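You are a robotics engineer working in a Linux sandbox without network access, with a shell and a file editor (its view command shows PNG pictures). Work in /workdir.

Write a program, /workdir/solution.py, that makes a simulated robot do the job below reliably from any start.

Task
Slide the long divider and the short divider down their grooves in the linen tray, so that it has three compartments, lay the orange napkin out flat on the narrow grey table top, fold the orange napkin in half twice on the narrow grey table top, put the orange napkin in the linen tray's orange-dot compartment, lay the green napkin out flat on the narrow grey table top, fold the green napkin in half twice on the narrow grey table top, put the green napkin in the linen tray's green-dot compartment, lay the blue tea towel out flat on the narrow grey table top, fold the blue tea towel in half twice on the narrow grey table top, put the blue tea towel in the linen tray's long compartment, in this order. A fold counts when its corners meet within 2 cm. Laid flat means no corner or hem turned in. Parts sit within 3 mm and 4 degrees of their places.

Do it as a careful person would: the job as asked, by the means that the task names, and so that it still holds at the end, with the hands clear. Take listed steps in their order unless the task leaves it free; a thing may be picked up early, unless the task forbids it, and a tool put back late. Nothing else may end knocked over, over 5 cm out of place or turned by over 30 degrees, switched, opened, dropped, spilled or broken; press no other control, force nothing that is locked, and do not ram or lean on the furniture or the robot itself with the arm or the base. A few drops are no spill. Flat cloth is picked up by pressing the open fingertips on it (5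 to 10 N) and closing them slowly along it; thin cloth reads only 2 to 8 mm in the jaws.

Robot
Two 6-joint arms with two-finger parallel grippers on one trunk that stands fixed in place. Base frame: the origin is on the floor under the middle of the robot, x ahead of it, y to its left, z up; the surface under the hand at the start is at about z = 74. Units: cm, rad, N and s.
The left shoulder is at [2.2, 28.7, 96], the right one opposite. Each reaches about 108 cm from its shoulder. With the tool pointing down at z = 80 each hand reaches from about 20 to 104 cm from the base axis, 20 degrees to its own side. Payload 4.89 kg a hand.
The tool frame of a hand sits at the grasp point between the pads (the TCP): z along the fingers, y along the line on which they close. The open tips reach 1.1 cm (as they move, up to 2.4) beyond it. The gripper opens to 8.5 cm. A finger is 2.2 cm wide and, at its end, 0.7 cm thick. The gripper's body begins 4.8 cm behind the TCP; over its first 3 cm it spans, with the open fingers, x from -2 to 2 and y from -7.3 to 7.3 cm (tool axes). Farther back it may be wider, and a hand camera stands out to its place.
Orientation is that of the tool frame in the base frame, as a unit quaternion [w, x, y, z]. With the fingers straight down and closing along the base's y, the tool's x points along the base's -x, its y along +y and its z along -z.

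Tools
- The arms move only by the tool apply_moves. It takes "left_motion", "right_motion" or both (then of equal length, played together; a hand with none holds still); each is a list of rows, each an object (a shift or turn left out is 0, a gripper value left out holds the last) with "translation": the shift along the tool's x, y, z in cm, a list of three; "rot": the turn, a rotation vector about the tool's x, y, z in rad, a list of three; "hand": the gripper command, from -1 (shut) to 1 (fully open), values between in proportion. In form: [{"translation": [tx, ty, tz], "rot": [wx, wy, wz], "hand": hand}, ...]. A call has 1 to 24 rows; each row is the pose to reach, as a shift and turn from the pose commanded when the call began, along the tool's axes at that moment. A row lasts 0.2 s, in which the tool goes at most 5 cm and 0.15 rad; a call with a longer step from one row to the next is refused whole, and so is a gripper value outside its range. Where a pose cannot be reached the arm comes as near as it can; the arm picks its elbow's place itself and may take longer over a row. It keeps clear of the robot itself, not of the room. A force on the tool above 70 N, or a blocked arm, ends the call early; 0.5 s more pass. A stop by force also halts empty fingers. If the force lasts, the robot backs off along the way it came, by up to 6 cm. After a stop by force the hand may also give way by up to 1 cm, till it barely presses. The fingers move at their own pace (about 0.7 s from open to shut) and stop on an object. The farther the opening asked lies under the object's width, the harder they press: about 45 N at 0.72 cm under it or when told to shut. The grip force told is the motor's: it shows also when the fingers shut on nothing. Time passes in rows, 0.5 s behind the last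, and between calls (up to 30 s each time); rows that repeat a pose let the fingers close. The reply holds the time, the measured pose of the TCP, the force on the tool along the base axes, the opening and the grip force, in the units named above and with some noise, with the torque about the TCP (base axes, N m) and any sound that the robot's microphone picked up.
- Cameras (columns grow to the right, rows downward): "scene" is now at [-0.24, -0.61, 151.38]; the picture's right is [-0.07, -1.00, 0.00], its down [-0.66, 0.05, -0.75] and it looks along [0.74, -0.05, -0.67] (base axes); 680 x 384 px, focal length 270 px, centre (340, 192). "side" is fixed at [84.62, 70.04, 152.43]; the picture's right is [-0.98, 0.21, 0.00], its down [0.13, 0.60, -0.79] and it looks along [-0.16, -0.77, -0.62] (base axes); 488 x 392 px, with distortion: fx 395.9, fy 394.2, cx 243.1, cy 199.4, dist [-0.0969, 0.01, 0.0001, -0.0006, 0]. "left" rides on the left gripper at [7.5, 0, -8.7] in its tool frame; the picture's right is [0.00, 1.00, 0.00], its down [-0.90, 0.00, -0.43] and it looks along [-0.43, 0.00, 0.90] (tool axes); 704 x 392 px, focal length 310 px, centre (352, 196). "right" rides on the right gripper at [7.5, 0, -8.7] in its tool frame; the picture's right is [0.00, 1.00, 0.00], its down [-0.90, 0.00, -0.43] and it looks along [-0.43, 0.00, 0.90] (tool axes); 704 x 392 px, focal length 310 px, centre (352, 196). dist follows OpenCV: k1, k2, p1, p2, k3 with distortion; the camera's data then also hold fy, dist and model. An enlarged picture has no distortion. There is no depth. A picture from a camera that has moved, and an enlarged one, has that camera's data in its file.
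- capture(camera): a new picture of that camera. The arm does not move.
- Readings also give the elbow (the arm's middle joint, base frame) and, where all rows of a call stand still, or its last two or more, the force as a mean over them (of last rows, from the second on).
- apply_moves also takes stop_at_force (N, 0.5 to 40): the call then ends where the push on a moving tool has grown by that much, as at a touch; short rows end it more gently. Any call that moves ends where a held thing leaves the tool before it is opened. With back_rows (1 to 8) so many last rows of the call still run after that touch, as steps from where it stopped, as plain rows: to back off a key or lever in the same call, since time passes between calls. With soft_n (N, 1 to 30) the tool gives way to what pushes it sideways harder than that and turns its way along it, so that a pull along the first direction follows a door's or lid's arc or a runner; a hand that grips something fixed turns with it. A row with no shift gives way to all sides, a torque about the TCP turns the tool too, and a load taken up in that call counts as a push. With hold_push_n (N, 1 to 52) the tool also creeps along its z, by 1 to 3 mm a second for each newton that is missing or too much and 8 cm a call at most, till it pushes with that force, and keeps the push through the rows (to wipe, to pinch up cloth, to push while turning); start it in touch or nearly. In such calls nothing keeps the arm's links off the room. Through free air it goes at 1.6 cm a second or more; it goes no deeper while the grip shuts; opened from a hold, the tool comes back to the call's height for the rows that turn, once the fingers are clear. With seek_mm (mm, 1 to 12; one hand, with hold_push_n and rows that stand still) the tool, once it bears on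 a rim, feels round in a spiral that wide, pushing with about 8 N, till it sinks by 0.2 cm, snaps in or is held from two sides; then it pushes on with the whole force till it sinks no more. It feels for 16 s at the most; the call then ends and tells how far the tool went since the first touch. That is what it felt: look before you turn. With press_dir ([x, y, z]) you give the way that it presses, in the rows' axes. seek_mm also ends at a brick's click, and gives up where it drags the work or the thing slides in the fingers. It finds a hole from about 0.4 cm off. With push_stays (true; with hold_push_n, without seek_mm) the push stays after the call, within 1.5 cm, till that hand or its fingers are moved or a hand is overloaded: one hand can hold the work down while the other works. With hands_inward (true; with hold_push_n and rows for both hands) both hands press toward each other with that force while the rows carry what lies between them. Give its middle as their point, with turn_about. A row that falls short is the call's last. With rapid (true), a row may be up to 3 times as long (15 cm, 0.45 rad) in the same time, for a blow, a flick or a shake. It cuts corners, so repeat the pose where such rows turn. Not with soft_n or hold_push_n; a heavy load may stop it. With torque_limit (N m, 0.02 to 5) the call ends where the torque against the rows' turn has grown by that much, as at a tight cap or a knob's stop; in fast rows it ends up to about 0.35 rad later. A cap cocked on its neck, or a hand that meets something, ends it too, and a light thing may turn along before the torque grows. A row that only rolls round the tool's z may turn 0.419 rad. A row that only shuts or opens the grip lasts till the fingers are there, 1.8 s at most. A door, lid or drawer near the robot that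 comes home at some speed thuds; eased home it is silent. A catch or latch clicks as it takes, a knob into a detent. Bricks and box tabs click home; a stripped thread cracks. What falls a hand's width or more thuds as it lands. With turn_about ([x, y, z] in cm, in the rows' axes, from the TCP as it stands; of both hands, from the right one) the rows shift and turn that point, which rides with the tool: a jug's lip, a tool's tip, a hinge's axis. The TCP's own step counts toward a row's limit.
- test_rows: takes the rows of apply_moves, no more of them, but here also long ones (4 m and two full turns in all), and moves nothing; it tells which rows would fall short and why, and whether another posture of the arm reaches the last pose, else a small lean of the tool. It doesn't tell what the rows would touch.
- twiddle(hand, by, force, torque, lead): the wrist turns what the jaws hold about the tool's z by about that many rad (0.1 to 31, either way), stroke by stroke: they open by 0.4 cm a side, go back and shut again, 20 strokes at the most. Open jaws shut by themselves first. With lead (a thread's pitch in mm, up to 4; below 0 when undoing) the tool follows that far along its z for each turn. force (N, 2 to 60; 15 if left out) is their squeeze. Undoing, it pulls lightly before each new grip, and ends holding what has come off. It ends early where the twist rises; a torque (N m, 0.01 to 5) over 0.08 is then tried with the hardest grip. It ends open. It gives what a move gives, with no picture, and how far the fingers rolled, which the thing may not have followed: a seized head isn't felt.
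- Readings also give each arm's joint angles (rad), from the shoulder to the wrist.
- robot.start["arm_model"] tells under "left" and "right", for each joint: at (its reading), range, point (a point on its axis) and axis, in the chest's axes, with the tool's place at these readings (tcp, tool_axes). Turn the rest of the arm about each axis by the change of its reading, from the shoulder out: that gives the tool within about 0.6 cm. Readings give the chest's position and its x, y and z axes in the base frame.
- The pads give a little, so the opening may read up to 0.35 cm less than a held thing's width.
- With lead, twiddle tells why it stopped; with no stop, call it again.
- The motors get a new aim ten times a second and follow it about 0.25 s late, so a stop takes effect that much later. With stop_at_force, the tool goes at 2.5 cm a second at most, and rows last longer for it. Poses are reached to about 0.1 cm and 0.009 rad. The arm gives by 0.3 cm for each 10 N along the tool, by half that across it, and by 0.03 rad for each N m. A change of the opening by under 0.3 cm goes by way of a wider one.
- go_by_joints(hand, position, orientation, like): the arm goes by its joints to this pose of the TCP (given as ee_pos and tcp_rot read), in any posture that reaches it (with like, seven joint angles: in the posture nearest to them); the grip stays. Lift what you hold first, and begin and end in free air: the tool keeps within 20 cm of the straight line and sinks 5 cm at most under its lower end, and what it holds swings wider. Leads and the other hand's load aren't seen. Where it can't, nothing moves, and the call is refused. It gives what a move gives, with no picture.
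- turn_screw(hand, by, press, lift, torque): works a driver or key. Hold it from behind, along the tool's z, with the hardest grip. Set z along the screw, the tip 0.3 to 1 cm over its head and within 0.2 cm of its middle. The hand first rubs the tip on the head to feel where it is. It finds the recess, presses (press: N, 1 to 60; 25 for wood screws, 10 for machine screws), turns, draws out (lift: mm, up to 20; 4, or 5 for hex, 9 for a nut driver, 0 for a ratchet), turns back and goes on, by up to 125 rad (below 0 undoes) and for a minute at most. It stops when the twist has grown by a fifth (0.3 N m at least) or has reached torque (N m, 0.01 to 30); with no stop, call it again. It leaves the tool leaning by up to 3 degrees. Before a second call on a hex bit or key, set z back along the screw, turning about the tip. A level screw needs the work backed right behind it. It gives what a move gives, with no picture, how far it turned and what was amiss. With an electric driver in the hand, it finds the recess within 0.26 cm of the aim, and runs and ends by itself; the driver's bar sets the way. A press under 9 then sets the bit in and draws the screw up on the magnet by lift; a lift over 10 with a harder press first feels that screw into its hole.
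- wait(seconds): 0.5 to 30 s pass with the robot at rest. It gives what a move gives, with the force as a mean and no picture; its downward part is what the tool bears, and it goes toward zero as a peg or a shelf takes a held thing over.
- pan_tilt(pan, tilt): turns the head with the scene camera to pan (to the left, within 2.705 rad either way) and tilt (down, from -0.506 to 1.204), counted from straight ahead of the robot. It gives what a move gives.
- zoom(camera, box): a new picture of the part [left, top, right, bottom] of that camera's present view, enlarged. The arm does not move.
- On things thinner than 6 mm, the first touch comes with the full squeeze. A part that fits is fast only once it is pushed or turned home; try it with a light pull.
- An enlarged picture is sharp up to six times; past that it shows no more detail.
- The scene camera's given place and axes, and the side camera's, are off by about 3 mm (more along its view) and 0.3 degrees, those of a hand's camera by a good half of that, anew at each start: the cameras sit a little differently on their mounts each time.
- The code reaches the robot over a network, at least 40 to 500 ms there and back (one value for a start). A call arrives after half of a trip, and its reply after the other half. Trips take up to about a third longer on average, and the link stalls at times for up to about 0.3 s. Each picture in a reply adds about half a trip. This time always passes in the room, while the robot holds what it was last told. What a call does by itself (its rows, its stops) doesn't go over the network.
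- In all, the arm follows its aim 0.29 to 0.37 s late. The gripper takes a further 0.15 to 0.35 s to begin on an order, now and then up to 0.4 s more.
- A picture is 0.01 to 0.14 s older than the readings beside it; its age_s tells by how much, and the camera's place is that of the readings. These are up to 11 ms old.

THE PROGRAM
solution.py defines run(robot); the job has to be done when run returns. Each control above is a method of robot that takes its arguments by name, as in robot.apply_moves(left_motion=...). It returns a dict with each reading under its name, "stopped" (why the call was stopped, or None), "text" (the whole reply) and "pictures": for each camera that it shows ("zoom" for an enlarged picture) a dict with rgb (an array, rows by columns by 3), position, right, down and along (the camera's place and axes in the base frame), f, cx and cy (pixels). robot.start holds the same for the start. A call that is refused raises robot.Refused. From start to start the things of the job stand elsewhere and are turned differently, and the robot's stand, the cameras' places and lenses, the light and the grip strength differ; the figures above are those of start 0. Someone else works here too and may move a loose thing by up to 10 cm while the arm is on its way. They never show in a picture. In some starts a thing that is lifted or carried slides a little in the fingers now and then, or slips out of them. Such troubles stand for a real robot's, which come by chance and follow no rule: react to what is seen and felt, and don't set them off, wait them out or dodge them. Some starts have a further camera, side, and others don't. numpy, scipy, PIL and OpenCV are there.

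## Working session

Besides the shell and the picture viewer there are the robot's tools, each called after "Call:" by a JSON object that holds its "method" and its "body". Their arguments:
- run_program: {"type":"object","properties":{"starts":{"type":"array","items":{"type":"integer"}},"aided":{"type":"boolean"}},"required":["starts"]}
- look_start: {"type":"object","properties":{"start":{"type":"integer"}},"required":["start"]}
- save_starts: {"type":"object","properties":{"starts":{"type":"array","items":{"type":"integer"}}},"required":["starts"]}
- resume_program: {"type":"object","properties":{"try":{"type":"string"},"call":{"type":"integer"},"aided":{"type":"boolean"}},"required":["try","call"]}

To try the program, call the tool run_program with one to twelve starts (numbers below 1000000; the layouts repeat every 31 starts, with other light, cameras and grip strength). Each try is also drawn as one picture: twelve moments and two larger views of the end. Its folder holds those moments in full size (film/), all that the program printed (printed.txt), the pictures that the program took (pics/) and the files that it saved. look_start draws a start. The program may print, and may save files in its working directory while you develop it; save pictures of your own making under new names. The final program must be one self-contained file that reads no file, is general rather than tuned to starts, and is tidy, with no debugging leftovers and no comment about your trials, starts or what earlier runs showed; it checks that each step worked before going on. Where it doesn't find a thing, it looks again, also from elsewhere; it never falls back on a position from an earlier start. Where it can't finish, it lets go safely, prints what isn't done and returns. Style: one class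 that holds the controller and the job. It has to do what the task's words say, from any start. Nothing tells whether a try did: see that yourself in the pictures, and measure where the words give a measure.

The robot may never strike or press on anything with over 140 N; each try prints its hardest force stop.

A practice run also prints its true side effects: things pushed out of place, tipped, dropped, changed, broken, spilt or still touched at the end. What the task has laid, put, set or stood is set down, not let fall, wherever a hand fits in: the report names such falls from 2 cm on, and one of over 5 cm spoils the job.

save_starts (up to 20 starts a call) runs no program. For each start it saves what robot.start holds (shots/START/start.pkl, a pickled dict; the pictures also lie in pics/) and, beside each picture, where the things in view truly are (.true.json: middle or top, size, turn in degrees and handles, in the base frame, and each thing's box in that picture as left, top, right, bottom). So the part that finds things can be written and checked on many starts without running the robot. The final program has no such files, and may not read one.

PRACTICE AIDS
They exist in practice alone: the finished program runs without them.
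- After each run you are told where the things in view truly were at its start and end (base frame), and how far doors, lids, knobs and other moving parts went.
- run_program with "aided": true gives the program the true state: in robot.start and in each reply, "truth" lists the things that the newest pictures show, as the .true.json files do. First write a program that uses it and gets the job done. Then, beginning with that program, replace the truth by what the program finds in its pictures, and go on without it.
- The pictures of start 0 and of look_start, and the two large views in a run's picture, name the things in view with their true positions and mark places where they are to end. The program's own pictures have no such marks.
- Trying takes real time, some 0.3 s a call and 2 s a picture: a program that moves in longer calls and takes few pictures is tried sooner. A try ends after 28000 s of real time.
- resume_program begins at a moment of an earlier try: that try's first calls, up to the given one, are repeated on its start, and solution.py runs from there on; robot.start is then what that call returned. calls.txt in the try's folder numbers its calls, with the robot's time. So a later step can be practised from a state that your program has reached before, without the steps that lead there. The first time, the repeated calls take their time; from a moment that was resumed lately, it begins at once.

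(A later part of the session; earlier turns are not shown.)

```bash
cd /workdir; cat src/a_xcloth.py src/b_motion.py
```

```text
# ---------------------------------------------------------------- finding cloth

Spot = namedtuple("Spot", "xy inward on_hem")          # a point of a cloth's outline
Hold = namedtuple("Hold", "score spots inward")        # two spots; inward, if a whole hem joins them


def map_coordinates(points):
    return np.moveaxis((np.asarray(points)[..., :2] - MAP_ORIGIN) / CELL, -1, 0)


class Shape:
    """A cloth's outline on the table."""
    STEP = 0.25

    def __init__(self, views, colour, region, z=TABLE_Z + 0.3):
        self.views = views
        others = [colour_map(views, cloth.colour, z) > 0.62 for cloth in CLOTHS if cloth.colour != colour]
        crowded = ndimage.binary_opening(np.any(others, axis=0), np.ones((4, 4))) | ~region
        self.room = ndimage.distance_transform_edt(~crowded) * CELL
        image = ndimage.gaussian_filter(colour_map(views, colour, z), 0.6)
        solid = (image > 0.62) & region & (MAP[..., 0] < TABLE_BACK + 1)
        labels, count = ndimage.label(ndimage.binary_opening(solid, np.ones((5, 5))))
        sizes = np.bincount(labels.ravel())[1:] * CELL ** 2
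        if not count or sizes.max() < 45:
            raise Trouble(f"no {colour} cloth is in sight")
        core = labels == 1 + sizes.argmax()
        self.mask = ndimage.binary_fill_holes(ndimage.binary_dilation(core, iterations=12, mask=solid))
        self.area = self.mask.sum() * CELL ** 2
        self.centre = MAP[self.mask].mean(0)
        contours = cv2.findContours(self.mask.astype(np.uint8), cv2.RETR_EXTERNAL, cv2.CHAIN_APPROX_NONE)[0]
        ring = max(contours, key=len)[:, 0, ::-1] * CELL + MAP_ORIGIN
        ring = ndimage.gaussian_filter1d(ring, 0.8, axis=0, mode="wrap")
        if cross2(ring, np.roll(ring, -1, 0)).sum() < 0:
            ring = ring[::-1]
        ring = np.vstack([ring, ring[:1]])
        run = np.concatenate([[0], np.cumsum(norm(np.diff(ring, axis=0)))])
        marks = np.arange(0, run[-1], self.STEP)
        self.outline = np.stack([np.interp(marks, run, column) for column in ring.T], -1)

    def angles(self, reach):
        """At each point of the outline, the inner angle at this scale and the outward direction."""
        steps = round(reach / self.STEP)
        ahead = unit(np.roll(self.outline, -steps, 0) - self.outline)
        behind = unit(np.roll(self.outline, steps, 0) - self.outline)
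        angle = (bearing(behind) - bearing(ahead)) % (2 * np.pi)
        return angle, bearing(ahead) + angle / 2 + np.pi

    def tips(self):
        """The outline's pointed places: index -> how much each is like a corner of the cloth."""
        close, middle, wide = (self.angles(reach)[0] for reach in (1.0, 2.0, 4.0))
        angle = (close + middle + wide) / 3
        lowest = ndimage.minimum_filter1d(angle, 25, mode="wrap")
        likeness = np.exp(-(np.maximum(close - 2.0, 0) / 0.3) ** 2 - ((middle - 1.7) / 0.5) ** 2
                          - ((wide - 1.6) / 0.8) ** 2)
        return {k: likeness[k] for k in np.flatnonzero((angle == lowest) & (angle < 2.65))}

    def stretch(self, first, last):
        """The outline from one index anticlockwise to another."""
        return np.roll(self.outline, -first, 0)[:(last - first) % len(self.outline) + 1]

    def swerve(self, first, last):
        """How far the outline strays from the straight line between two indices; dents count less."""
        points = self.stretch(first, last)
        offsets = cross2(points - points[0], unit(points[-1] - points[0]))
        return max(offsets.max(), -0.6 * offsets.min())

    def holds(self, size, way_laid):
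        """Pairs of spots to lift the cloth by, best first. Best are two corners joined by a hem.
        If the cloth has been drawn out in some direction, its corners are the tips that trailed."""
        count, tips, longest, laid = len(self.outline), self.tips(), max(size), way_laid is not None
        outward = self.angles(2.0)[1]
        worth = {k: 0.1 + 0.3 * likeness for k, likeness in tips.items()}
        if laid:
            depth = (self.outline @ heading(way_laid)).max() - self.outline @ heading(way_laid)
            trailing = np.clip(depth / depth.max() * 1.8 - 0.3, 0, 1) * np.clip(1.0 - np.cos(outward - way_laid), 0, 1.4) / 1.4
            worth = {k: (0.1 + trailing[k]) * (0.4 + 0.6 * likeness) for k, likeness in tips.items()}
        pairs = list(combinations(tips, 2))
        for k, way in product(tips, (1, -1)):
            ends = [(k + way * steps) % count for steps in range(52, round(longest / self.STEP), 8)]
            pairs += [(k, end) for end in ends if self.swerve(*(k, end)[::way]) < 0.9][-1::-3]
        holds = []
        for pair in pairs:
            first, last = sorted(pair)
            if last - first > count / 2:
                first, last = last, first
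            chord = self.outline[last] - self.outline[first]
            if not 13 < norm(chord) < longest + 2.5:
                continue
            span, swerve = min(norm(chord) / longest, 1), self.swerve(first, last)
            score, spots = span, []
            for k, way in ((first, 1), (last, -1)):
                hem = self.outline[(k + way * 32) % count] - self.outline[k]
                aligned = np.clip(1.35 - abs(wrap(bearing(hem) - bearing(way * chord))) / 0.6, 0, 1)
                score += worth.get(k, 0) * (0.3 - 0.9 * tips.get(k, 0) * laid * (1 - aligned) + aligned * (0.4 + 1.5 * span))
                if aligned > 0.8 and tips.get(k, 1) > 0.6:
                    inset = np.clip((TABLE_FRONT + 1.2 - self.outline[k, 0]) / max(unit(hem)[0], 0.5), 1.3, 6)
                    spots.append(Spot(self.outline[k] + inset * unit(hem), bearing(way * hem) + np.pi / 2, True))
                else:
                    spots.append(Spot(self.outline[k], outward[k] + np.pi, False))
            square = min(tips.get(k, 0) for k in pair) * (swerve < 1.2)
            whole = square > 0.4 and norm(chord) > longest - 3
            if square > 0.25 and abs(norm(chord) - np.array(size)).min() > 3:
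                score -= 1.0                               # a hem that is too short has a fold at one end
            if min(self.room_at(spot.xy) for spot in spots) > 4:
                holds.append(Hold(score + whole, spots, bearing(chord) + np.pi / 2 if whole else None))
        return sorted(holds, key=lambda hold: -hold.score)

    def leading_point(self, direction, margin=3.0):
        """The point well inside the cloth and on the table that lies farthest in this direction."""
        inside = ndimage.distance_transform_edt(self.mask & (MAP[..., 0] > TABLE_FRONT) & (MAP[..., 0] < 97))
        points = MAP[inside >= min(margin / CELL, inside.max())] - self.centre
        return self.centre + points[(points @ unit(direction) - 0.7 * abs(cross2(points, unit(direction)))).argmax()]

    def room_at(self, point):
        """How far a point is from the tray and from the other cloths."""
        return ndimage.map_coordinates(self.room, map_coordinates([point]), order=0)[0]

    def box(self):
        """The place and size of the smallest rectangle round the cloth, its x nearest to the base's."""
        centre, size, angle = cv2.minAreaRect(self.outline.astype(np.float32))
        quarters = round(angle / 90)
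        return np.array([*centre, np.radians(angle - 90 * quarters)]), np.roll(size, quarters) + CELL

    def corners(self, turn=None):
        """Where the hems meet, or would meet: far left, near left, near right, far right.
        `turn` is the direction that counts as far."""
        turn = self.box()[0][2] if turn is None else turn
        local, corners = placed([0, 0, -turn], self.outline), []
        for signs in rectangle(2, 2):
            points = local * signs
            close = points[norm(points - points[points.sum(1).argmax()]) < 3]
            corners.append((close.max(0) + CELL / 2) * signs)
        return placed([0, 0, turn], corners)

    def gaps(self, corners):
        """How far the outline stays from each of these corners."""
        return norm(corners[:, None] - self.outline).min(1)

    def corner_gaps(self):
        place, size = self.box()
        return np.concatenate([self.gaps(placed(place, rectangle(*size))), self.gaps(self.corners())])

    def is_flat(self, size):
        """Whether the outline is the whole rectangle of a cloth of this size."""
        corners = self.corners()
        hems = np.sort(norm(corners - np.roll(corners, 1, 0)))
        return (np.all(hems > np.repeat(size, 2) - 1.7) and self.area > 0.93 * np.prod(size)
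                and self.gaps(corners).max() < 0.9)


def hanging_length(view, colour, hands):
    """How far a cloth hangs down from these hand poses, or None where it is not seen."""
    x, y, z = np.mean(hands, 0)[:3]
    across, down = np.meshgrid(np.arange(-26, 26, 0.4), np.arange(2, 56, 0.4))
    points = np.stack([np.full_like(down, x), y + across, z - down], -1)
    labels, count = ndimage.label(view.sample(view.mask(colour), view.project(points)) > 0.5)
    sizes = np.bincount(labels.ravel())[1:]
    return down[labels == 1 + sizes.argmax()].max() if count and sizes.max() > 300 else None


def tip_rise(gap):
    """How much shorter the fingers are at this opening than when shut."""
    return 5.68 - np.sqrt(32.66 - (gap / 2 - 0.6) ** 2)


def pinch_pose(hand, spot):
    """The pose with one finger on a hem and the other beside it, or else with both on the cloth."""
    inward = heading(spot.inward)
    depth, lean = (PINCH_DEPTH, 0.04) if spot.on_hem else (PINCH_GAP + 0.4, 0.0)
    middle = spot.xy + inward * (depth - PINCH_GAP / 2)
    return pose(middle, TABLE_Z, handy_yaw(hand, middle, spot.inward + np.pi / 2, np.pi), inward * lean)


def hem_pose(hand, xy, z, pitch, turn=0.0, toe=0.12):
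    """The pose of a hand whose jaws close across a hem that runs along y, turned by `turn`.
    The fingers point `pitch` ahead of straight down and `toe` toward the other hand."""
    axes = (Rotation.from_euler("yz", [-pitch, turn]).as_matrix()
            @ tool_axes(pose(xy, z, -SIDE[hand] * np.pi / 2, (0, -SIDE[hand] * toe))))
    return pose_of(hand, np.array([*xy, z]) - TIP * axes[:, 2], axes)


def find_corner(view, colour, guess, side):
    """Where a cloth's far left (side 1) or far right corner lies, near a guess; None if unseen."""
    ahead, out = np.meshgrid(np.arange(-7, 7, 0.1), np.arange(-3.5, 3.5, 0.1), indexing="ij")
    points = at_height(guess + np.stack([ahead, side * out], -1), TABLE_Z + 0.3)
    cloth = ndimage.binary_opening(view.sample(view.mask(colour), view.project(points)) > 0.5, np.ones((5, 5)))
    row, column = np.unravel_index(np.where(cloth, ahead + out, -99).argmax(), cloth.shape)
    if not (20 <= row < len(ahead) - 2 and 12 <= column < ahead.shape[1] - 2):
        return None
    far = np.median(np.where(cloth, ahead, -99).max(0)[column - 12:column - 2])
    wide = np.median(np.where(cloth, out, -99).max(1)[row - 16:row - 2])
    return guess + [max(far, ahead[row, 0]), side * max(wide, out[0, column])]

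class LinenJob:
    """The controller and the job."""

    def __init__(self, robot):
        self.robot = robot
        self.readings = robot.start
        self.white = {name: white_balance(picture["rgb"])
                      for name, picture in robot.start["pictures"].items()}
        self.mount = {name: np.zeros(6) for name in self.white}
        self.tray = None

    # ------------------------------------------------------------ moving

    def command(self, name, **arguments):
        reply = getattr(self.robot, name)(**arguments)
        if "left_ee_pos" in reply:
            self.readings = reply
        return reply

    def tool_frame(self, hand):
        axes = Rotation.from_quat(np.roll(self.readings[hand + "_tcp_rot"], -1)).as_matrix()
        return np.array(self.readings[hand + "_ee_pos"], float), axes

    def where(self, hand):
        return pose_of(hand, *self.tool_frame(hand))

    def gap(self, hand):
        return self.readings[hand + "_finger_gap"]

    def force(self, hand):
        return np.array(self.readings.get(hand + "_mean force", self.readings[hand + "_contact_force"]))

    def rows(self, hand, poses, gaps):
        """Rows of apply_moves through these poses, from where the hand is now."""
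        origin, start = self.tool_frame(hand)
        axes = tool_axes(poses)
        shifts = (poses[:, :3] - TIP * axes[:, :, 2] - origin) @ start
        turns = Rotation.from_matrix(start.T @ axes)
        rows, shift, turn = [], np.zeros(3), Rotation.identity()
        for k, gap in enumerate(gaps):
            step, twist = shifts[k] - shift, (turn.inv() * turns[k]).as_rotvec()
            shift = shift + unit(step) * min(norm(step), 4.97)
            turn = turn * Rotation.from_rotvec(unit(twist) * min(norm(twist), 0.149))
            rows.append({"translation": shift.round(4).tolist(), "rot": turn.as_rotvec().round(5).tolist()})
            if gap is not None:
                rows[-1]["hand"] = float(np.clip(2 * gap / OPEN - 1, -1, 1))
        return rows

    def play(self, tracks, **options):
        """Plays tracks, hand -> (poses, gaps). Returns why they were stopped, or None."""
        count = max(len(poses) for poses, _ in tracks.values())
        for first in range(0, count, 24):
            part = slice(first, first + 24)
            motions = {hand + "_motion": self.rows(hand, np.array(poses)[part], gaps[part])
                       for hand, (poses, gaps) in tracks.items()}
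            stopped = self.command("apply_moves", **motions, **options)["stopped"]
            if stopped:
                return stopped
        return None

    def plan(self, routes, speed):
        """Tracks of equal length through routes, hand -> waypoints; a waypoint is a pose, or
        (pose, gap). The hands reach their k-th waypoints together, at `speed` cm/s at most."""
        last = {hand: self.where(hand) for hand in routes}
        tracks = {hand: ([], []) for hand in routes}
        fine = np.linspace(0, 1, 21)
        for k in range(max(map(len, routes.values()))):
            legs, cost = {}, np.full(len(fine) - 1, 1e-6)
            for hand, route in routes.items():
                waypoint = route[min(k, len(route) - 1)]
                goal, gap = waypoint if isinstance(waypoint, tuple) else (waypoint, None)
                leg = within_reach(hand, last[hand] + fine[:, None] * (goal - last[hand]))
                axes = tool_axes(leg)
                turns = Rotation.from_matrix(np.swapaxes(axes[:-1], 1, 2) @ axes[1:]).magnitude()
                steps = norm(np.diff(leg[:, :3] - TIP * axes[:, :, 2], axis=0))
                cost = np.max([cost, steps / (0.2 * speed), turns / 0.145], axis=0)
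                legs[hand], last[hand] = (leg, gap), goal
            spent = np.concatenate([[0], np.cumsum(cost)])
            marks = np.linspace(0, spent[-1], int(np.ceil(spent[-1])) + 1)[1:]
            for hand, (leg, gap) in legs.items():
                tracks[hand][0].extend(np.array([np.interp(marks, spent, column) for column in leg.T]).T)
                tracks[hand][1].extend([gap] * len(marks))
        return tracks

    def clearance(self, tracks):
        """The least distance between the arms along these tracks."""
        poses = [np.array(tracks[hand][0]) if hand in tracks else self.where(hand) for hand in HANDS]
        gaps = [self.gap(hand) for hand in HANDS]
        gaps += [gap for _, wanted in tracks.values() for gap in wanted if gap is not None]
        return arm_clearance(*poses, max(gaps)).min()

    def move(self, speed=24.0, **routes):
        """Moves the hands through free air; raises Trouble where they do not get there."""
        tracks = self.plan(routes, speed)
        now = arm_clearance(self.where("left"), self.where("right"))
        if self.clearance(tracks) < min(0.0, now - 0.5):
            raise Trouble("the arms would meet")
        stopped = self.play(tracks)
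        if stopped:
            raise Trouble(stopped)
        for hand, (poses, _) in tracks.items():
            if norm(self.where(hand)[:3] - poses[-1][:3]) > 2:
                raise Trouble(f"the {hand} hand fell short")

    def travel(self, gap, **goals):
        """Brings hands to poses over the table, passing wide of each other where need be."""
        for wide in (0, 12, 24):
            routes = {}
            for hand, goal in goals.items():
                start = self.where(hand)
                raised = [shifted(end, dz=max(83 - end[2], 0)) for end in (start, goal)]
                detour = [shifted(end, dy=SIDE[hand] * wide, dz=3) for end in raised] if wide else []
                routes[hand] = [raised[0]] + [(waypoint, gap) for waypoint in detour + [raised[1], goal]]
            if self.clearance(self.plan(routes, 24)) > 0.5:
                break
        self.move(**routes)

    def feel(self, hand, goal, force, speed=2.5):
        """Moves a hand toward a pose till it meets this force. Returns whether it did."""
        return bool(self.play(self.plan({hand: [goal]}, speed), stop_at_force=force))

    def set_gap(self, gap, *hands):
        self.play({hand: ([self.where(hand)], [gap]) for hand in hands})

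    def grip(self, *hands):
        """Shuts the fingers and waits till they press."""
        self.set_gap(0, *hands)
        for _ in range(4):
            if min(self.readings[hand + "_grip_force"] for hand in hands) > 15:
                break
            self.command("wait", seconds=0.5)

    def rise(self, z, *hands):
        self.move(**{hand: [shifted(self.where(hand), dz=max(z - self.where(hand)[2], 0))]
                     for hand in hands})

    # ------------------------------------------------------------ looking

    def look(self, hand):
        """A view from a hand's camera, with the fingers and the other arm marked as in the way."""
        picture = self.command("capture", camera=hand)["pictures"][hand]
        view = View(picture, self.white[hand], self.mount[hand])
        view.hide_fingers()
        view.hide_spheres(*arm_spheres(OTHER[hand], self.where(OTHER[hand]), OPEN))
        return view

    def look_ahead(self):
        """A view from the head."""
        picture = self.command("capture", camera="scene")["pictures"]["scene"]
        return View(picture, self.white["scene"], self.mount["scene"])

    def look_at(self, hand, target, height, yaw=0.0, slant=0.3):
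        self.move(**{hand: [(self.viewpoint(hand, target, height, yaw, slant), OPEN)]})
        return self.look(hand)

    def look_closely(self, camera, box):
        picture = self.command("zoom", camera=camera, box=[int(v) for v in box])["pictures"]["zoom"]
        return View(picture, self.white[camera], self.mount[camera])

    @staticmethod
    def viewpoint(hand, target, height, yaw, slant=0.3):
        """The pose from which the hand's camera sees a point of the table `slant` ahead."""
        camera = np.asarray(target[:2]) - heading(yaw) * height * np.tan(slant)
        return pose(camera + heading(yaw) * CAMERA_AT[0], TABLE_Z + height + CAMERA_AT[2] - TIP, yaw)
```

```bash
cd /workdir; cat src/c_rigid.py src/z_dev.py src/e18.py
```

```text
    # ------------------------------------------------------------ the tray

    def survey(self, shift=0.0):
        """Views of the whole table from both hands."""
        self.rise(92, *HANDS)
        self.move(left=[(self.viewpoint("left", (82, 5 + shift), 50, 0, 0.38), OPEN)],
                  right=[(self.viewpoint("right", (82, -55 + shift), 52, 0, 0.38), OPEN)])
        return [self.look(hand) for hand in HANDS]

    def locate_tray(self, view):
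        """Updates the tray's place from a view. Returns whether the tray is there."""
        if self.tray is not None:
            place, _, fitting = fit_box([view], self.tray, TRAY_SIZE, TABLE_Z, TRAY_RIM_Z, (0.8, 0.3))
            self.note("refit", place - self.tray, fitting)
            if fitting > 0.75:
                if norm((place - self.tray) * [1, 1, 18]) > 0.2:
                    self.tray = place
                return True
        place, score = match_rectangle(colour_map([view], "wood", TRAY_RIM_Z), TRAY_SIZE, 0.7, 0.06)
        options = [place + [0, 0, k * np.pi / 2] for k in range(4)]
        if self.tray is None:
            spot = rectangle(1.5, 1.5)
            place = max(options, key=lambda option: sum(
                view.share(colour, at_height(placed(option, dot + spot), TRAY_FLOOR_Z))
                for colour, dot in DOTS.items()))
        else:
            place = min(options, key=lambda option: abs(wrap(option[2] - self.tray[2])))
        if score < 0.55:
            return False
        self.tray = fit_box([view], place, TRAY_SIZE, TABLE_Z, TRAY_RIM_Z, (1.5, 0.6, 0.3))[0]
        return True

    def measure_tray(self, overview):
        """Fits the tray in views from several sides, which also calibrates the right camera."""
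        if not self.locate_tray(overview):
            raise Trouble("the tray is not in sight")
        outward = arm_bearing("right", self.tray)
        views = [overview] + [self.look_at("right", self.tray, 40, outward + turn, 0.36)
                              for turn in (-1.4, 1.4)]
        views.append(self.look_at("right", self.tray, 29, handy_yaw("right", self.tray, self.tray[2], np.pi / 2), 0.1))
        mount = self.mount["right"].copy()
        self.tray, _, fitting = fit_box(views, self.tray, TRAY_SIZE, TABLE_Z, TRAY_RIM_Z,
                                        (1.5, 0.6, 0.3), mount=mount)
        self.note("tray", self.tray, fitting, mount[:3], np.degrees(mount[3:]))
        if fitting < 0.7:
            raise Trouble("the views of the tray disagree")
        self.mount["right"] = mount
        overview.correct(mount)

    # ------------------------------------------------------------ the dividers

    def spot_divider(self, divider, views):
        """The rough place of a divider that stands upright, outside the tray or else in it."""
        image = colour_map(views, "brown", DIVIDER_TOP_Z)
        for earlier in DIVIDERS[:DIVIDERS.index(divider)]:
            image[beyond(compose(self.tray, earlier.seat), earlier.size, MAP) < 0.8] = 0
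        for margin in (0.5, -2):
            inside = beyond(self.tray, TRAY_SIZE, MAP) < margin
            place, score = match_rectangle(image * (inside == (margin < 0)), divider.size, 0.9, 0.025)
            self.note("spot", place, score)
            if score > 0.6:
                return place
        raise Trouble(f"the {divider.name} is not in sight")

    def measure_divider(self, divider, place):
        """The exact place of an upright divider (any ribs toward its -x), and the view of it."""
        z = DIVIDER_TOP_Z - DIVIDER_CHAMFER
        for height in (29, 33, 26):
            view = self.look_at("right", place, height, handy_yaw("right", place, place[2], np.pi), 0.0)
            found, size, fitting = fit_box([view], place, divider.size, z, z, (1.5, 1.5, 0.5, 0.25), 0.5)
            leaning = (size[0] - divider.size[0]) / 2
            found, length = max((centre_between_ends(view, compose(found, (x, 0, 0)), size[1], z)
                                 for x in (-leaning, leaning)), key=lambda result: result[1])
            self.note("divider", found, size, length, fitting)
            if fitting > 0.5 and size[0] > 0.3 and abs(length / divider.size[1] - 1) < 0.03:
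                lines = [at_height(placed(found, np.linspace([x, -1.3], [x, 1.3], 21)), DIVIDER_TOP_Z)
                         for x in (-0.65, 0.65)]
                contrasts = [np.ptp(view.sample(view.value, view.project(line))) for line in lines]
                return found + [0, 0, np.pi * np.argmax(contrasts)], view
            place = self.spot_divider(divider, [view])
        raise Trouble(f"the {divider.name} cannot be made out")

    @staticmethod
    def clear_spot(view, place, offsets, width):
        """Of these offsets along a thing, the first with the least cloth where the fingers go."""
        footprint = np.stack(np.meshgrid(np.linspace(-width, width, 9), np.linspace(-2, 2, 9)), -1)
        footprint = footprint[abs(footprint[..., 0]) > 0.5]
        return min(offsets, key=lambda offset: round(20 * sum(
            view.share(colour, at_height(placed(place, footprint + [0, offset]), TABLE_Z + 2))
            for colour in ("orange", "green", "blue"))))

    @staticmethod
    def carrying_yaws(hand, start, goal, period):
        """The hand's yaws for taking a long thing across its width at one place and setting it down
        at another. The thing looks the same when turned by `period`."""
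        options = []
        for half_turns in (-1, 0, 1):
            first = handy_yaw(hand, start, start[2] + np.pi / 2, np.pi) + half_turns * np.pi
            second = handy_yaw(hand, goal, first + goal[2] - start[2], period)
            rolls = abs(first - arm_bearing(hand, start)), abs(second - arm_bearing(hand, goal))
            options.append((max(rolls), first, second))
        return min(options)[1:]

    def take_divider(self, divider, place):
        """Grips a divider and lifts it. Returns the hand's pose in the divider's frame, with the
        height counted from its lower edge."""
        place, view = self.measure_divider(divider, place)
        offsets = (2.4, -2.4, 4, -4, 6, -6) if divider.ribbed else (0, 2, -2, 4, -4, 5.5, -5.5)
        hold = (0, self.clear_spot(view, place, offsets, 2.0))
        yaw = self.carrying_yaws("right", place, compose(self.tray, divider.seat), divider.period)[0]
        take = pose(placed(place, hold), DIVIDER_TOP_Z - DIVIDER_GRIP, yaw)
        self.move(right=[(shifted(take, dz=8), 2.4), shifted(take, dz=DIVIDER_GRIP + 0.6)])
        if self.feel("right", take, 6):
            raise Trouble(f"the fingers met the {divider.name}")
        self.grip("right")
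        self.show("held", "right")
        if not 0.3 < self.gap("right") < 1.3:
            raise Trouble(f"the {divider.name} is not in the fingers")
        held, along = self.where("right"), heading(place[2] + np.pi / 2)
        self.move(right=[shifted(held, dz=2)], speed=8)
        self.rise(held[2] + 10, "right")
        return pose((0, (held[:2] - place[:2]) @ along), held[2] - STAND_FLOOR_Z, yaw - place[2], (0, held[4:] @ along))

    @staticmethod
    def placing_pose(divider, grasp, place, floor):
        """The pose of the right hand, with this grasp on a divider, that has it standing at a place."""
        yaw = handy_yaw("right", place, place[2] + grasp[3], divider.period)
        place = np.append(place[:2], yaw - grasp[3])
        return pose(placed(place, grasp[:2]), floor + grasp[2], yaw, placed([0, 0, place[2]], grasp[4:]))

    def lower_by(self, hand, drop, speed=2.5, **options):
        """Lowers a hand straight down from where it is."""
        return self.play(self.plan({hand: [shifted(self.where(hand), dz=-drop)]}, speed), **options)

    def settle(self, hand, goal, lever):
        """Comes down toward a pose, correcting the errors that show at the end of a lever."""
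        self.move(**{hand: [shifted(goal, dz=4), shifted(goal, dz=2.2)]})
        for rest in (1.6, 1.0, 0.4):
            error = (self.where(hand) - goal) * [1, 1, 0, 1, 1, 1]
            if norm(error[:2]) + lever * abs(error[3]) < 0.08:
                break
            self.play({hand: ([shifted(goal + 0.2 * error, dz=rest + 0.3)], [None])})
            self.lower_by(hand, 0.3)
        self.note("settled", (self.where(hand) - goal) * [1, 1, 1, lever, lever, lever], rest)

    def probe_grooves(self, aim, across):
        """Lowers a held divider a little way into its grooves, in small steps. Returns None, or
        where it sticks: its height over the rim, and the torques about its pitch and the vertical."""
        rim = aim[2] + TRAY_RIM_Z - TRAY_FLOOR_Z
        free = np.array(self.readings["right_moment"])
        for height in np.arange(0.6, -1.1, -0.18):
            stopped = self.lower_by("right", self.where("right")[2] - rim - height, stop_at_force=6)
            if stopped and not self.holding():
                raise Trouble(stopped)
            torque = self.readings["right_moment"] - free
            self.note("   step", self.where("right") - aim, self.force("right"), torque[:2] @ across, torque[2])
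            if stopped or abs(torque[:2] @ across) > 0.13 or self.force("right")[2] > 3.5:
                return height, torque[:2] @ across, torque[2]
        return None

    def enter_grooves(self, divider, aim):
        """Feels a held divider's ends into their grooves. Returns whether they went in."""
        length, along, across = divider.size[1], heading(aim[3]), heading(aim[3] + np.pi / 2)
        hold = (aim[:2] - placed(self.tray, divider.seat[:2])) @ along
        searches = {end: [(-0.16, 0), (-0.14, 0), (0.2, 0.25), (0, -0.5)] for end in (1, -1)}
        for _ in range(5):
            self.settle("right", shifted(aim, dz=TRAY_RIM_Z - TRAY_FLOOR_Z + 0.8), length / 2)
            stuck = self.probe_grooves(aim, across)
            self.note("PROBE", stuck)
            if stuck is None:
                return True
            height, pitching, turning = stuck
            end = 1 if pitching < 0 else -1
            if height > 0.5 or not searches[end]:
                break
            if abs(turning) > 0.55 * abs(pitching):
                forward, sideways = 0, 0.13 * end * np.sign(turning)
            else:
                forward, sideways = searches[end].pop(0)
            aim = shifted(aim, *end * forward * along + sideways * (0.5 + end * hold / length) * across)
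            aim[3] += end * sideways / length
        return False

    def set_down(self, goal, gap):
        """Sets down what the right hand holds, pressing it level, and lets go."""
        self.rise(goal[2] + 8, "right")
        self.move(right=[shifted(goal, dz=8), shifted(goal, dz=2)])
        self.feel("right", shifted(goal, dz=-1), 8)
        self.set_gap(gap, "right")
        self.rise(88, "right")

    def is_seated(self, divider):
        """Whether a divider's top shows where it belongs, and nothing of it higher up."""
        seat = compose(self.tray, divider.seat)
        view = self.look_at("right", seat, 36, handy_yaw("right", seat, seat[2], np.pi), 0.45)
        shares = [[view.share("brown", at_height(placed(seat, np.linspace([0, 0.3], [0, 0.45], 9) * divider.size[1] * end),
                                                 TRAY_FLOOR_Z + DIVIDER_HEIGHT + above))
                   for end in (1, -1)] for above in (-0.1, 1.2)]
        self.note("seated?", shares)
        return min(shares[0]) > 0.7 and max(shares[1]) < 0.3

    def fit_divider(self, divider, views, err):
        place = self.spot_divider(divider, views)
        for n in range(3):
            grasp = self.take_divider(divider, place)
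            yaw = self.placing_pose(divider, grasp, compose(self.tray, divider.seat), TRAY_FLOOR_Z)[3]
            self.move(right=[self.viewpoint("right", self.tray, 38, yaw, 0.3)])
            self.locate_tray(self.look("right"))
            aim = self.placing_pose(divider, grasp, compose(self.tray, divider.seat), TRAY_FLOOR_Z)
            if n == 0:
                aim[:2] += err[0] * heading(aim[3]) + err[1] * heading(aim[3] + np.pi / 2); aim[3] += err[2] / divider.size[1] * 2
                aim[4:] += err[3] * heading(aim[3])
            if self.enter_grooves(divider, aim):
                self.lower_by("right", self.where("right")[2] - aim[2] - 0.6, 1.8, soft_n=1, stop_at_force=12)
                self.note("down", self.where("right") - aim, self.force("right"), self.readings["right_moment"])
                self.feel("right", shifted(self.where("right"), dz=aim[2] - 0.5 - self.where("right")[2]), 10)
                self.note("home", self.where("right") - aim, self.force("right"))
                self.set_gap(2.4, "right")
                self.rise(88, "right")
                return self.is_seated(divider)
            place = compose(self.tray, divider.rest)
            self.set_down(self.placing_pose(divider, grasp, place, TRAY_FLOOR_Z), 2.4)

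    # ------------------------------------------------------------ the stand

    def locate_stand(self, views):
        image = colour_map(views, "wood", TABLE_Z + 0.9)
        image[beyond(self.tray, TRAY_SIZE, MAP) < 2] = 0
        place, score = match_rectangle(image, STAND_SIZE, 0.4, 0.04)
        self.note("stand", place, score)
        if score < 0.5:
            raise Trouble("the stand is not in sight")
        return place

    def carry_stand(self, place, goal, floor):
        view = self.look_at("right", place, 30, 0, 0.15)
        place = self.locate_stand([view])
        hold = (0, self.clear_spot(view, place, (4.6, -4.6, 0), 5.0))
        first, second = self.carrying_yaws("right", place, goal, np.pi)
        goal = np.append(goal[:2], place[2] + second - first)
        take = pose(placed(place, hold), TABLE_Z - 0.1, first)
        put = pose(placed(goal, hold), floor - 0.1, second)
        self.move(right=[shifted(take, dz=8), shifted(take, dz=2.2)])
        self.feel("right", take, 6)
        self.grip("right")
        self.show("gripped", "right")
        self.move(right=[shifted(take, dz=9), shifted(put, dz=9), shifted(put, dz=1.2)])
        self.show("carried", "right")
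        self.feel("right", shifted(put, dz=-0.5), 3)
        self.show("put", "right")
        self.set_gap(7, "right")
        self.rise(88, "right")
        return place

import time, json, traceback
STARTS={(81.7,-57.0):0,(83.5,-62.6):1,(82.7,-57.8):2,(82.7,-62.4):3,(81.3,-57.6):4,(82.3,-64.7):5,(84.8,-63.9):6,(81.9,-59.8):7,(81.3,-58.1):8,(82.6,-56.0):9,(83.2,-55.7):10,(83.8,-66.3):11,(84.5,-72.0):12,(82.3,-59.2):13,(83.1,-60.2):14,(82.8,-67.0):15,(82.5,-59.1):16,(81.8,-58.0):17,(84.6,-55.6):18,(85.8,-57.3):19,(81.7,-56.9):20,(83.2,-60.3):21,(82.8,-65.2):22,(82.8,-58.3):23,(80.9,-72.8):24,(84.0,-57.9):25,(83.2,-59.5):26,(85.8,-59.2):27,(82.6,-56.3):28,(83.0,-63.5):29,(82.9,-55.8):30}
class Dev(LinenJob):
    def __init__(self,robot):
        self.T={}; self.t0=time.time(); self.f=open('log.txt','w'); self.np=0; self.nc=0; self.tag=''
        self.readings=robot.start
        self.take_truth(robot.start)
        if 'linen tray' in self.T:
            c=self.T['linen tray']['centre']
            self.layout=STARTS[min(STARTS,key=lambda k:np.hypot(k[0]-c[0],k[1]-c[1]))]
        super().__init__(robot)
    def take_truth(self,r):
        for t in r.get('truth',[]): self.T[t['name']]=t
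    def note(self,*a):
        def f(x):
            if isinstance(x,(np.ndarray,float,np.floating)): return np.round(np.asarray(x,float),2).tolist()
            if isinstance(x,dict): return {k:f(v) for k,v in x.items()}
            if isinstance(x,(list,tuple)): return [f(v) for v in x]
            return x
        print(f"{self.readings.get('clock',0):6.1f} {time.time()-self.t0:5.0f} c{self.nc} p{self.np}",*[f(x) for x in a],file=self.f,flush=True)
    def command(self,name,**kw):
        r=super().command(name,**kw); self.nc+=1
        self.take_truth(r)
        if r.get('stopped') and 'by as much as was asked' not in r['stopped']: self.note('   STOP',r['stopped'][:140])
        for k in r:
            if 'sound' in k or 'heard' in k: self.note('   SOUND',r[k])
        if name in ('capture','zoom'):
            pic=list(r['pictures'].values())[0]; self.np+=1
            import sys
            fr=sys._getframe(2); fn=fr.f_code.co_name
            n=f"p{self.np:03d}_{kw['camera']}{'Z' if name=='zoom' else ''}_{self.tag or fn}"
            cv2.imwrite(n+'.png',pic['rgb'][:,:,::-1],[cv2.IMWRITE_PNG_COMPRESSION,1])
            meta={k:(v.tolist() if isinstance(v,np.ndarray) else v) for k,v in pic.items() if k!='rgb'}
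            meta['truth']=self.T; meta['now']={k:v for k,v in self.readings.items() if k.startswith(('left_','right_','clock'))}
            meta['white']=self.white[kw['camera']].tolist(); meta['mount']=self.mount[kw['camera']].tolist()
            json.dump(meta,open(n+'.json','w'))
        return r
    def show(self,tag,*hs):
        n=self.readings
        for h in hs: self.note(tag,h,self.where(h),'F',self.force(h),'gap',n[h+'_finger_gap'],'gf',n[h+'_grip_force'])
    def zoom_at(self,view,camera,point,half):
        u,v=view.project(point); h,w=view.hue.shape
        hh=max(view.focal*half/norm(np.asarray(point)-view.position),h/12); hw=hh*w/h
        u=np.clip(u,hw,w-hw); v=np.clip(v,hh,h-hh)
        return self.look_closely(camera,[u-hw,v-hh,u+hw,v+hh])
    def corners(self,name): return np.array(self.T[name]['corners'])
def _peek(self,point,half,cam='scene'):
    if cam=='scene':
        v=View(self.robot.start['pictures']['scene'],self.white['scene'],np.zeros(6)); self.zoom_at(v,'scene',np.array(point,float),half)
    else: self.command('capture',camera=cam)
Dev.peek=_peek

class OutOfTime(Exception): pass
def _budget(self):
    if time.time()-self.t0>getattr(self,'limit',1e9): raise OutOfTime()
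Dev.budget=_budget
def top_image(view,y0,half=32,res=0.125):
    X,Y=np.meshgrid(np.arange(108,54,-res),np.arange(y0+half,y0-half,-res),indexing='ij')
    P=view.project(np.stack([X,Y,np.full_like(X,74.3)],-1)).astype(np.float32)
    return np.clip(cv2.remap(view.rgb,P[...,0],P[...,1],cv2.INTER_CUBIC)[:,:,::-1]*255,0,255).astype(np.uint8)
def _draw(self,shape,holds,name=None):
    y0=shape.centre[1]; im=np.ascontiguousarray(top_image(shape.views[0],y0))
    px=lambda p:(int((y0+32-p[1])*8),int((108-p[0])*8))
    for k,l in shape.tips().items():
        cv2.circle(im,px(shape.outline[k]),3,(0,0,255),-1); cv2.putText(im,'%.1f'%l,px(shape.outline[k]+[1,-1]),0,0.5,(0,0,160),1)
    for n,h in list(enumerate(holds[:2]))[::-1]:
        cv2.line(im,px(h.spots[0].xy),px(h.spots[1].xy),[(255,0,255),(255,255,0)][n],1)
    self.last_drawn=(im,px,name or f'top{self.np:03d}.png'); cv2.imwrite(self.last_drawn[2],im)
Dev.draw=_draw
_pinch=Dev.pinch
def _pinch2(self,grasps,*a):
    if getattr(self,'last_drawn',None):
        im,px,n=self.last_drawn; self.last_drawn=None
        for g in grasps.values():
            d=heading(g[3]+np.pi/2)*2.25; cv2.line(im,px(g[:2]+d),px(g[:2]-d),(0,255,255),3)
        cv2.imwrite(n,im)
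    return _pinch(self,grasps,*a)
Dev.pinch=_pinch2
def _inspect(self,shape):
    c=shape.corners(); self.tag='corner'
    for view,hand,k in zip(shape.views,HANDS,(0,3)):
        self.zoom_at(view,hand,at_height(c[k]+[-1,-SIDE[hand]*2.5],74.4),4.5)
    self.tag=''
Dev.inspect=_inspect
ORDER=[0,1,2,5,4,8,9,13,16,24,10,11]
def run(robot):
    b=Dev(robot); b.limit=1500
    n=ORDER.index(b.layout) if b.layout in ORDER else 0
    cloth=CLOTHS[[0,2,0,1,1,2,0,2,1,1,1,0][n]]
    b.note('variant',cloth.name)
    try:
        views=b.survey()
        b.move(left=[REST['left']])
        b.measure_tray(views[1])
        for d in DIVIDERS:
            b.fit_divider(d,views,np.zeros(4))
            views=[b.look_at('right',(75,-20),45,0,0.25)]
        home=b.carry_stand(b.locate_stand(views),compose(b.tray,(8,0,0)),TRAY_FLOOR_Z)
        views=b.survey()
        edge=placed(b.tray,rectangle(*TRAY_SIZE))[:,1].max()
        sh={c.colour:Shape(views,c.colour,beyond(b.tray,TRAY_SIZE,MAP)>0.8) for c in CLOTHS}
        gy=sh['green'].outline[:,1]
        if cloth.colour!='orange':
            b.move_heap('right',sh['orange'],placed(b.tray,DOTS['orange']),TRAY_FLOOR_Z)
        if cloth.colour=='blue':
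            b.step_aside('left')
            b.move_heap('right',sh['green'],placed(b.tray,DOTS['green']),TRAY_FLOOR_Z)
        if cloth.colour!='blue' or n>4:
            b.move_heap('left',sh['blue'],(95,gy.max()-6)); at=gy.max()-6
        if cloth.colour!='blue' or n<=4: at=sh[cloth.colour].centre[1]
        left={'orange':gy.min(),'green':gy.max()-15,'blue':gy.max()+4}[cloth.colour]
        y=(edge+left)/2
        b.note('area',edge,left,y)
        b.command('pan_tilt',pan=float(np.arctan2(y,68)),tilt=0.72)
        b.robot.start['pictures']['scene']=b.command('capture',camera='scene')['pictures']['scene']
        shape=b.flatten(cloth,y,at)
        b.draw(shape,[]); b.inspect(shape); b.last_drawn=None
        shape=b.fold(cloth,shape.corners(),y)
        y=min(left-max(cloth.size)/2-4,0) if cloth.colour!='blue' else left-25
        shape=b.fold(cloth,np.roll(shape.corners(),1 if y<0 else -1,0),y)
        if cloth.colour=='blue':
            b.step_aside('left')
            b.carry_stand(compose(b.tray,(8,0,0)),home,TABLE_Z)
        b.stow(cloth,shape,y)
    except Exception:
        b.note(traceback.format_exc())
```

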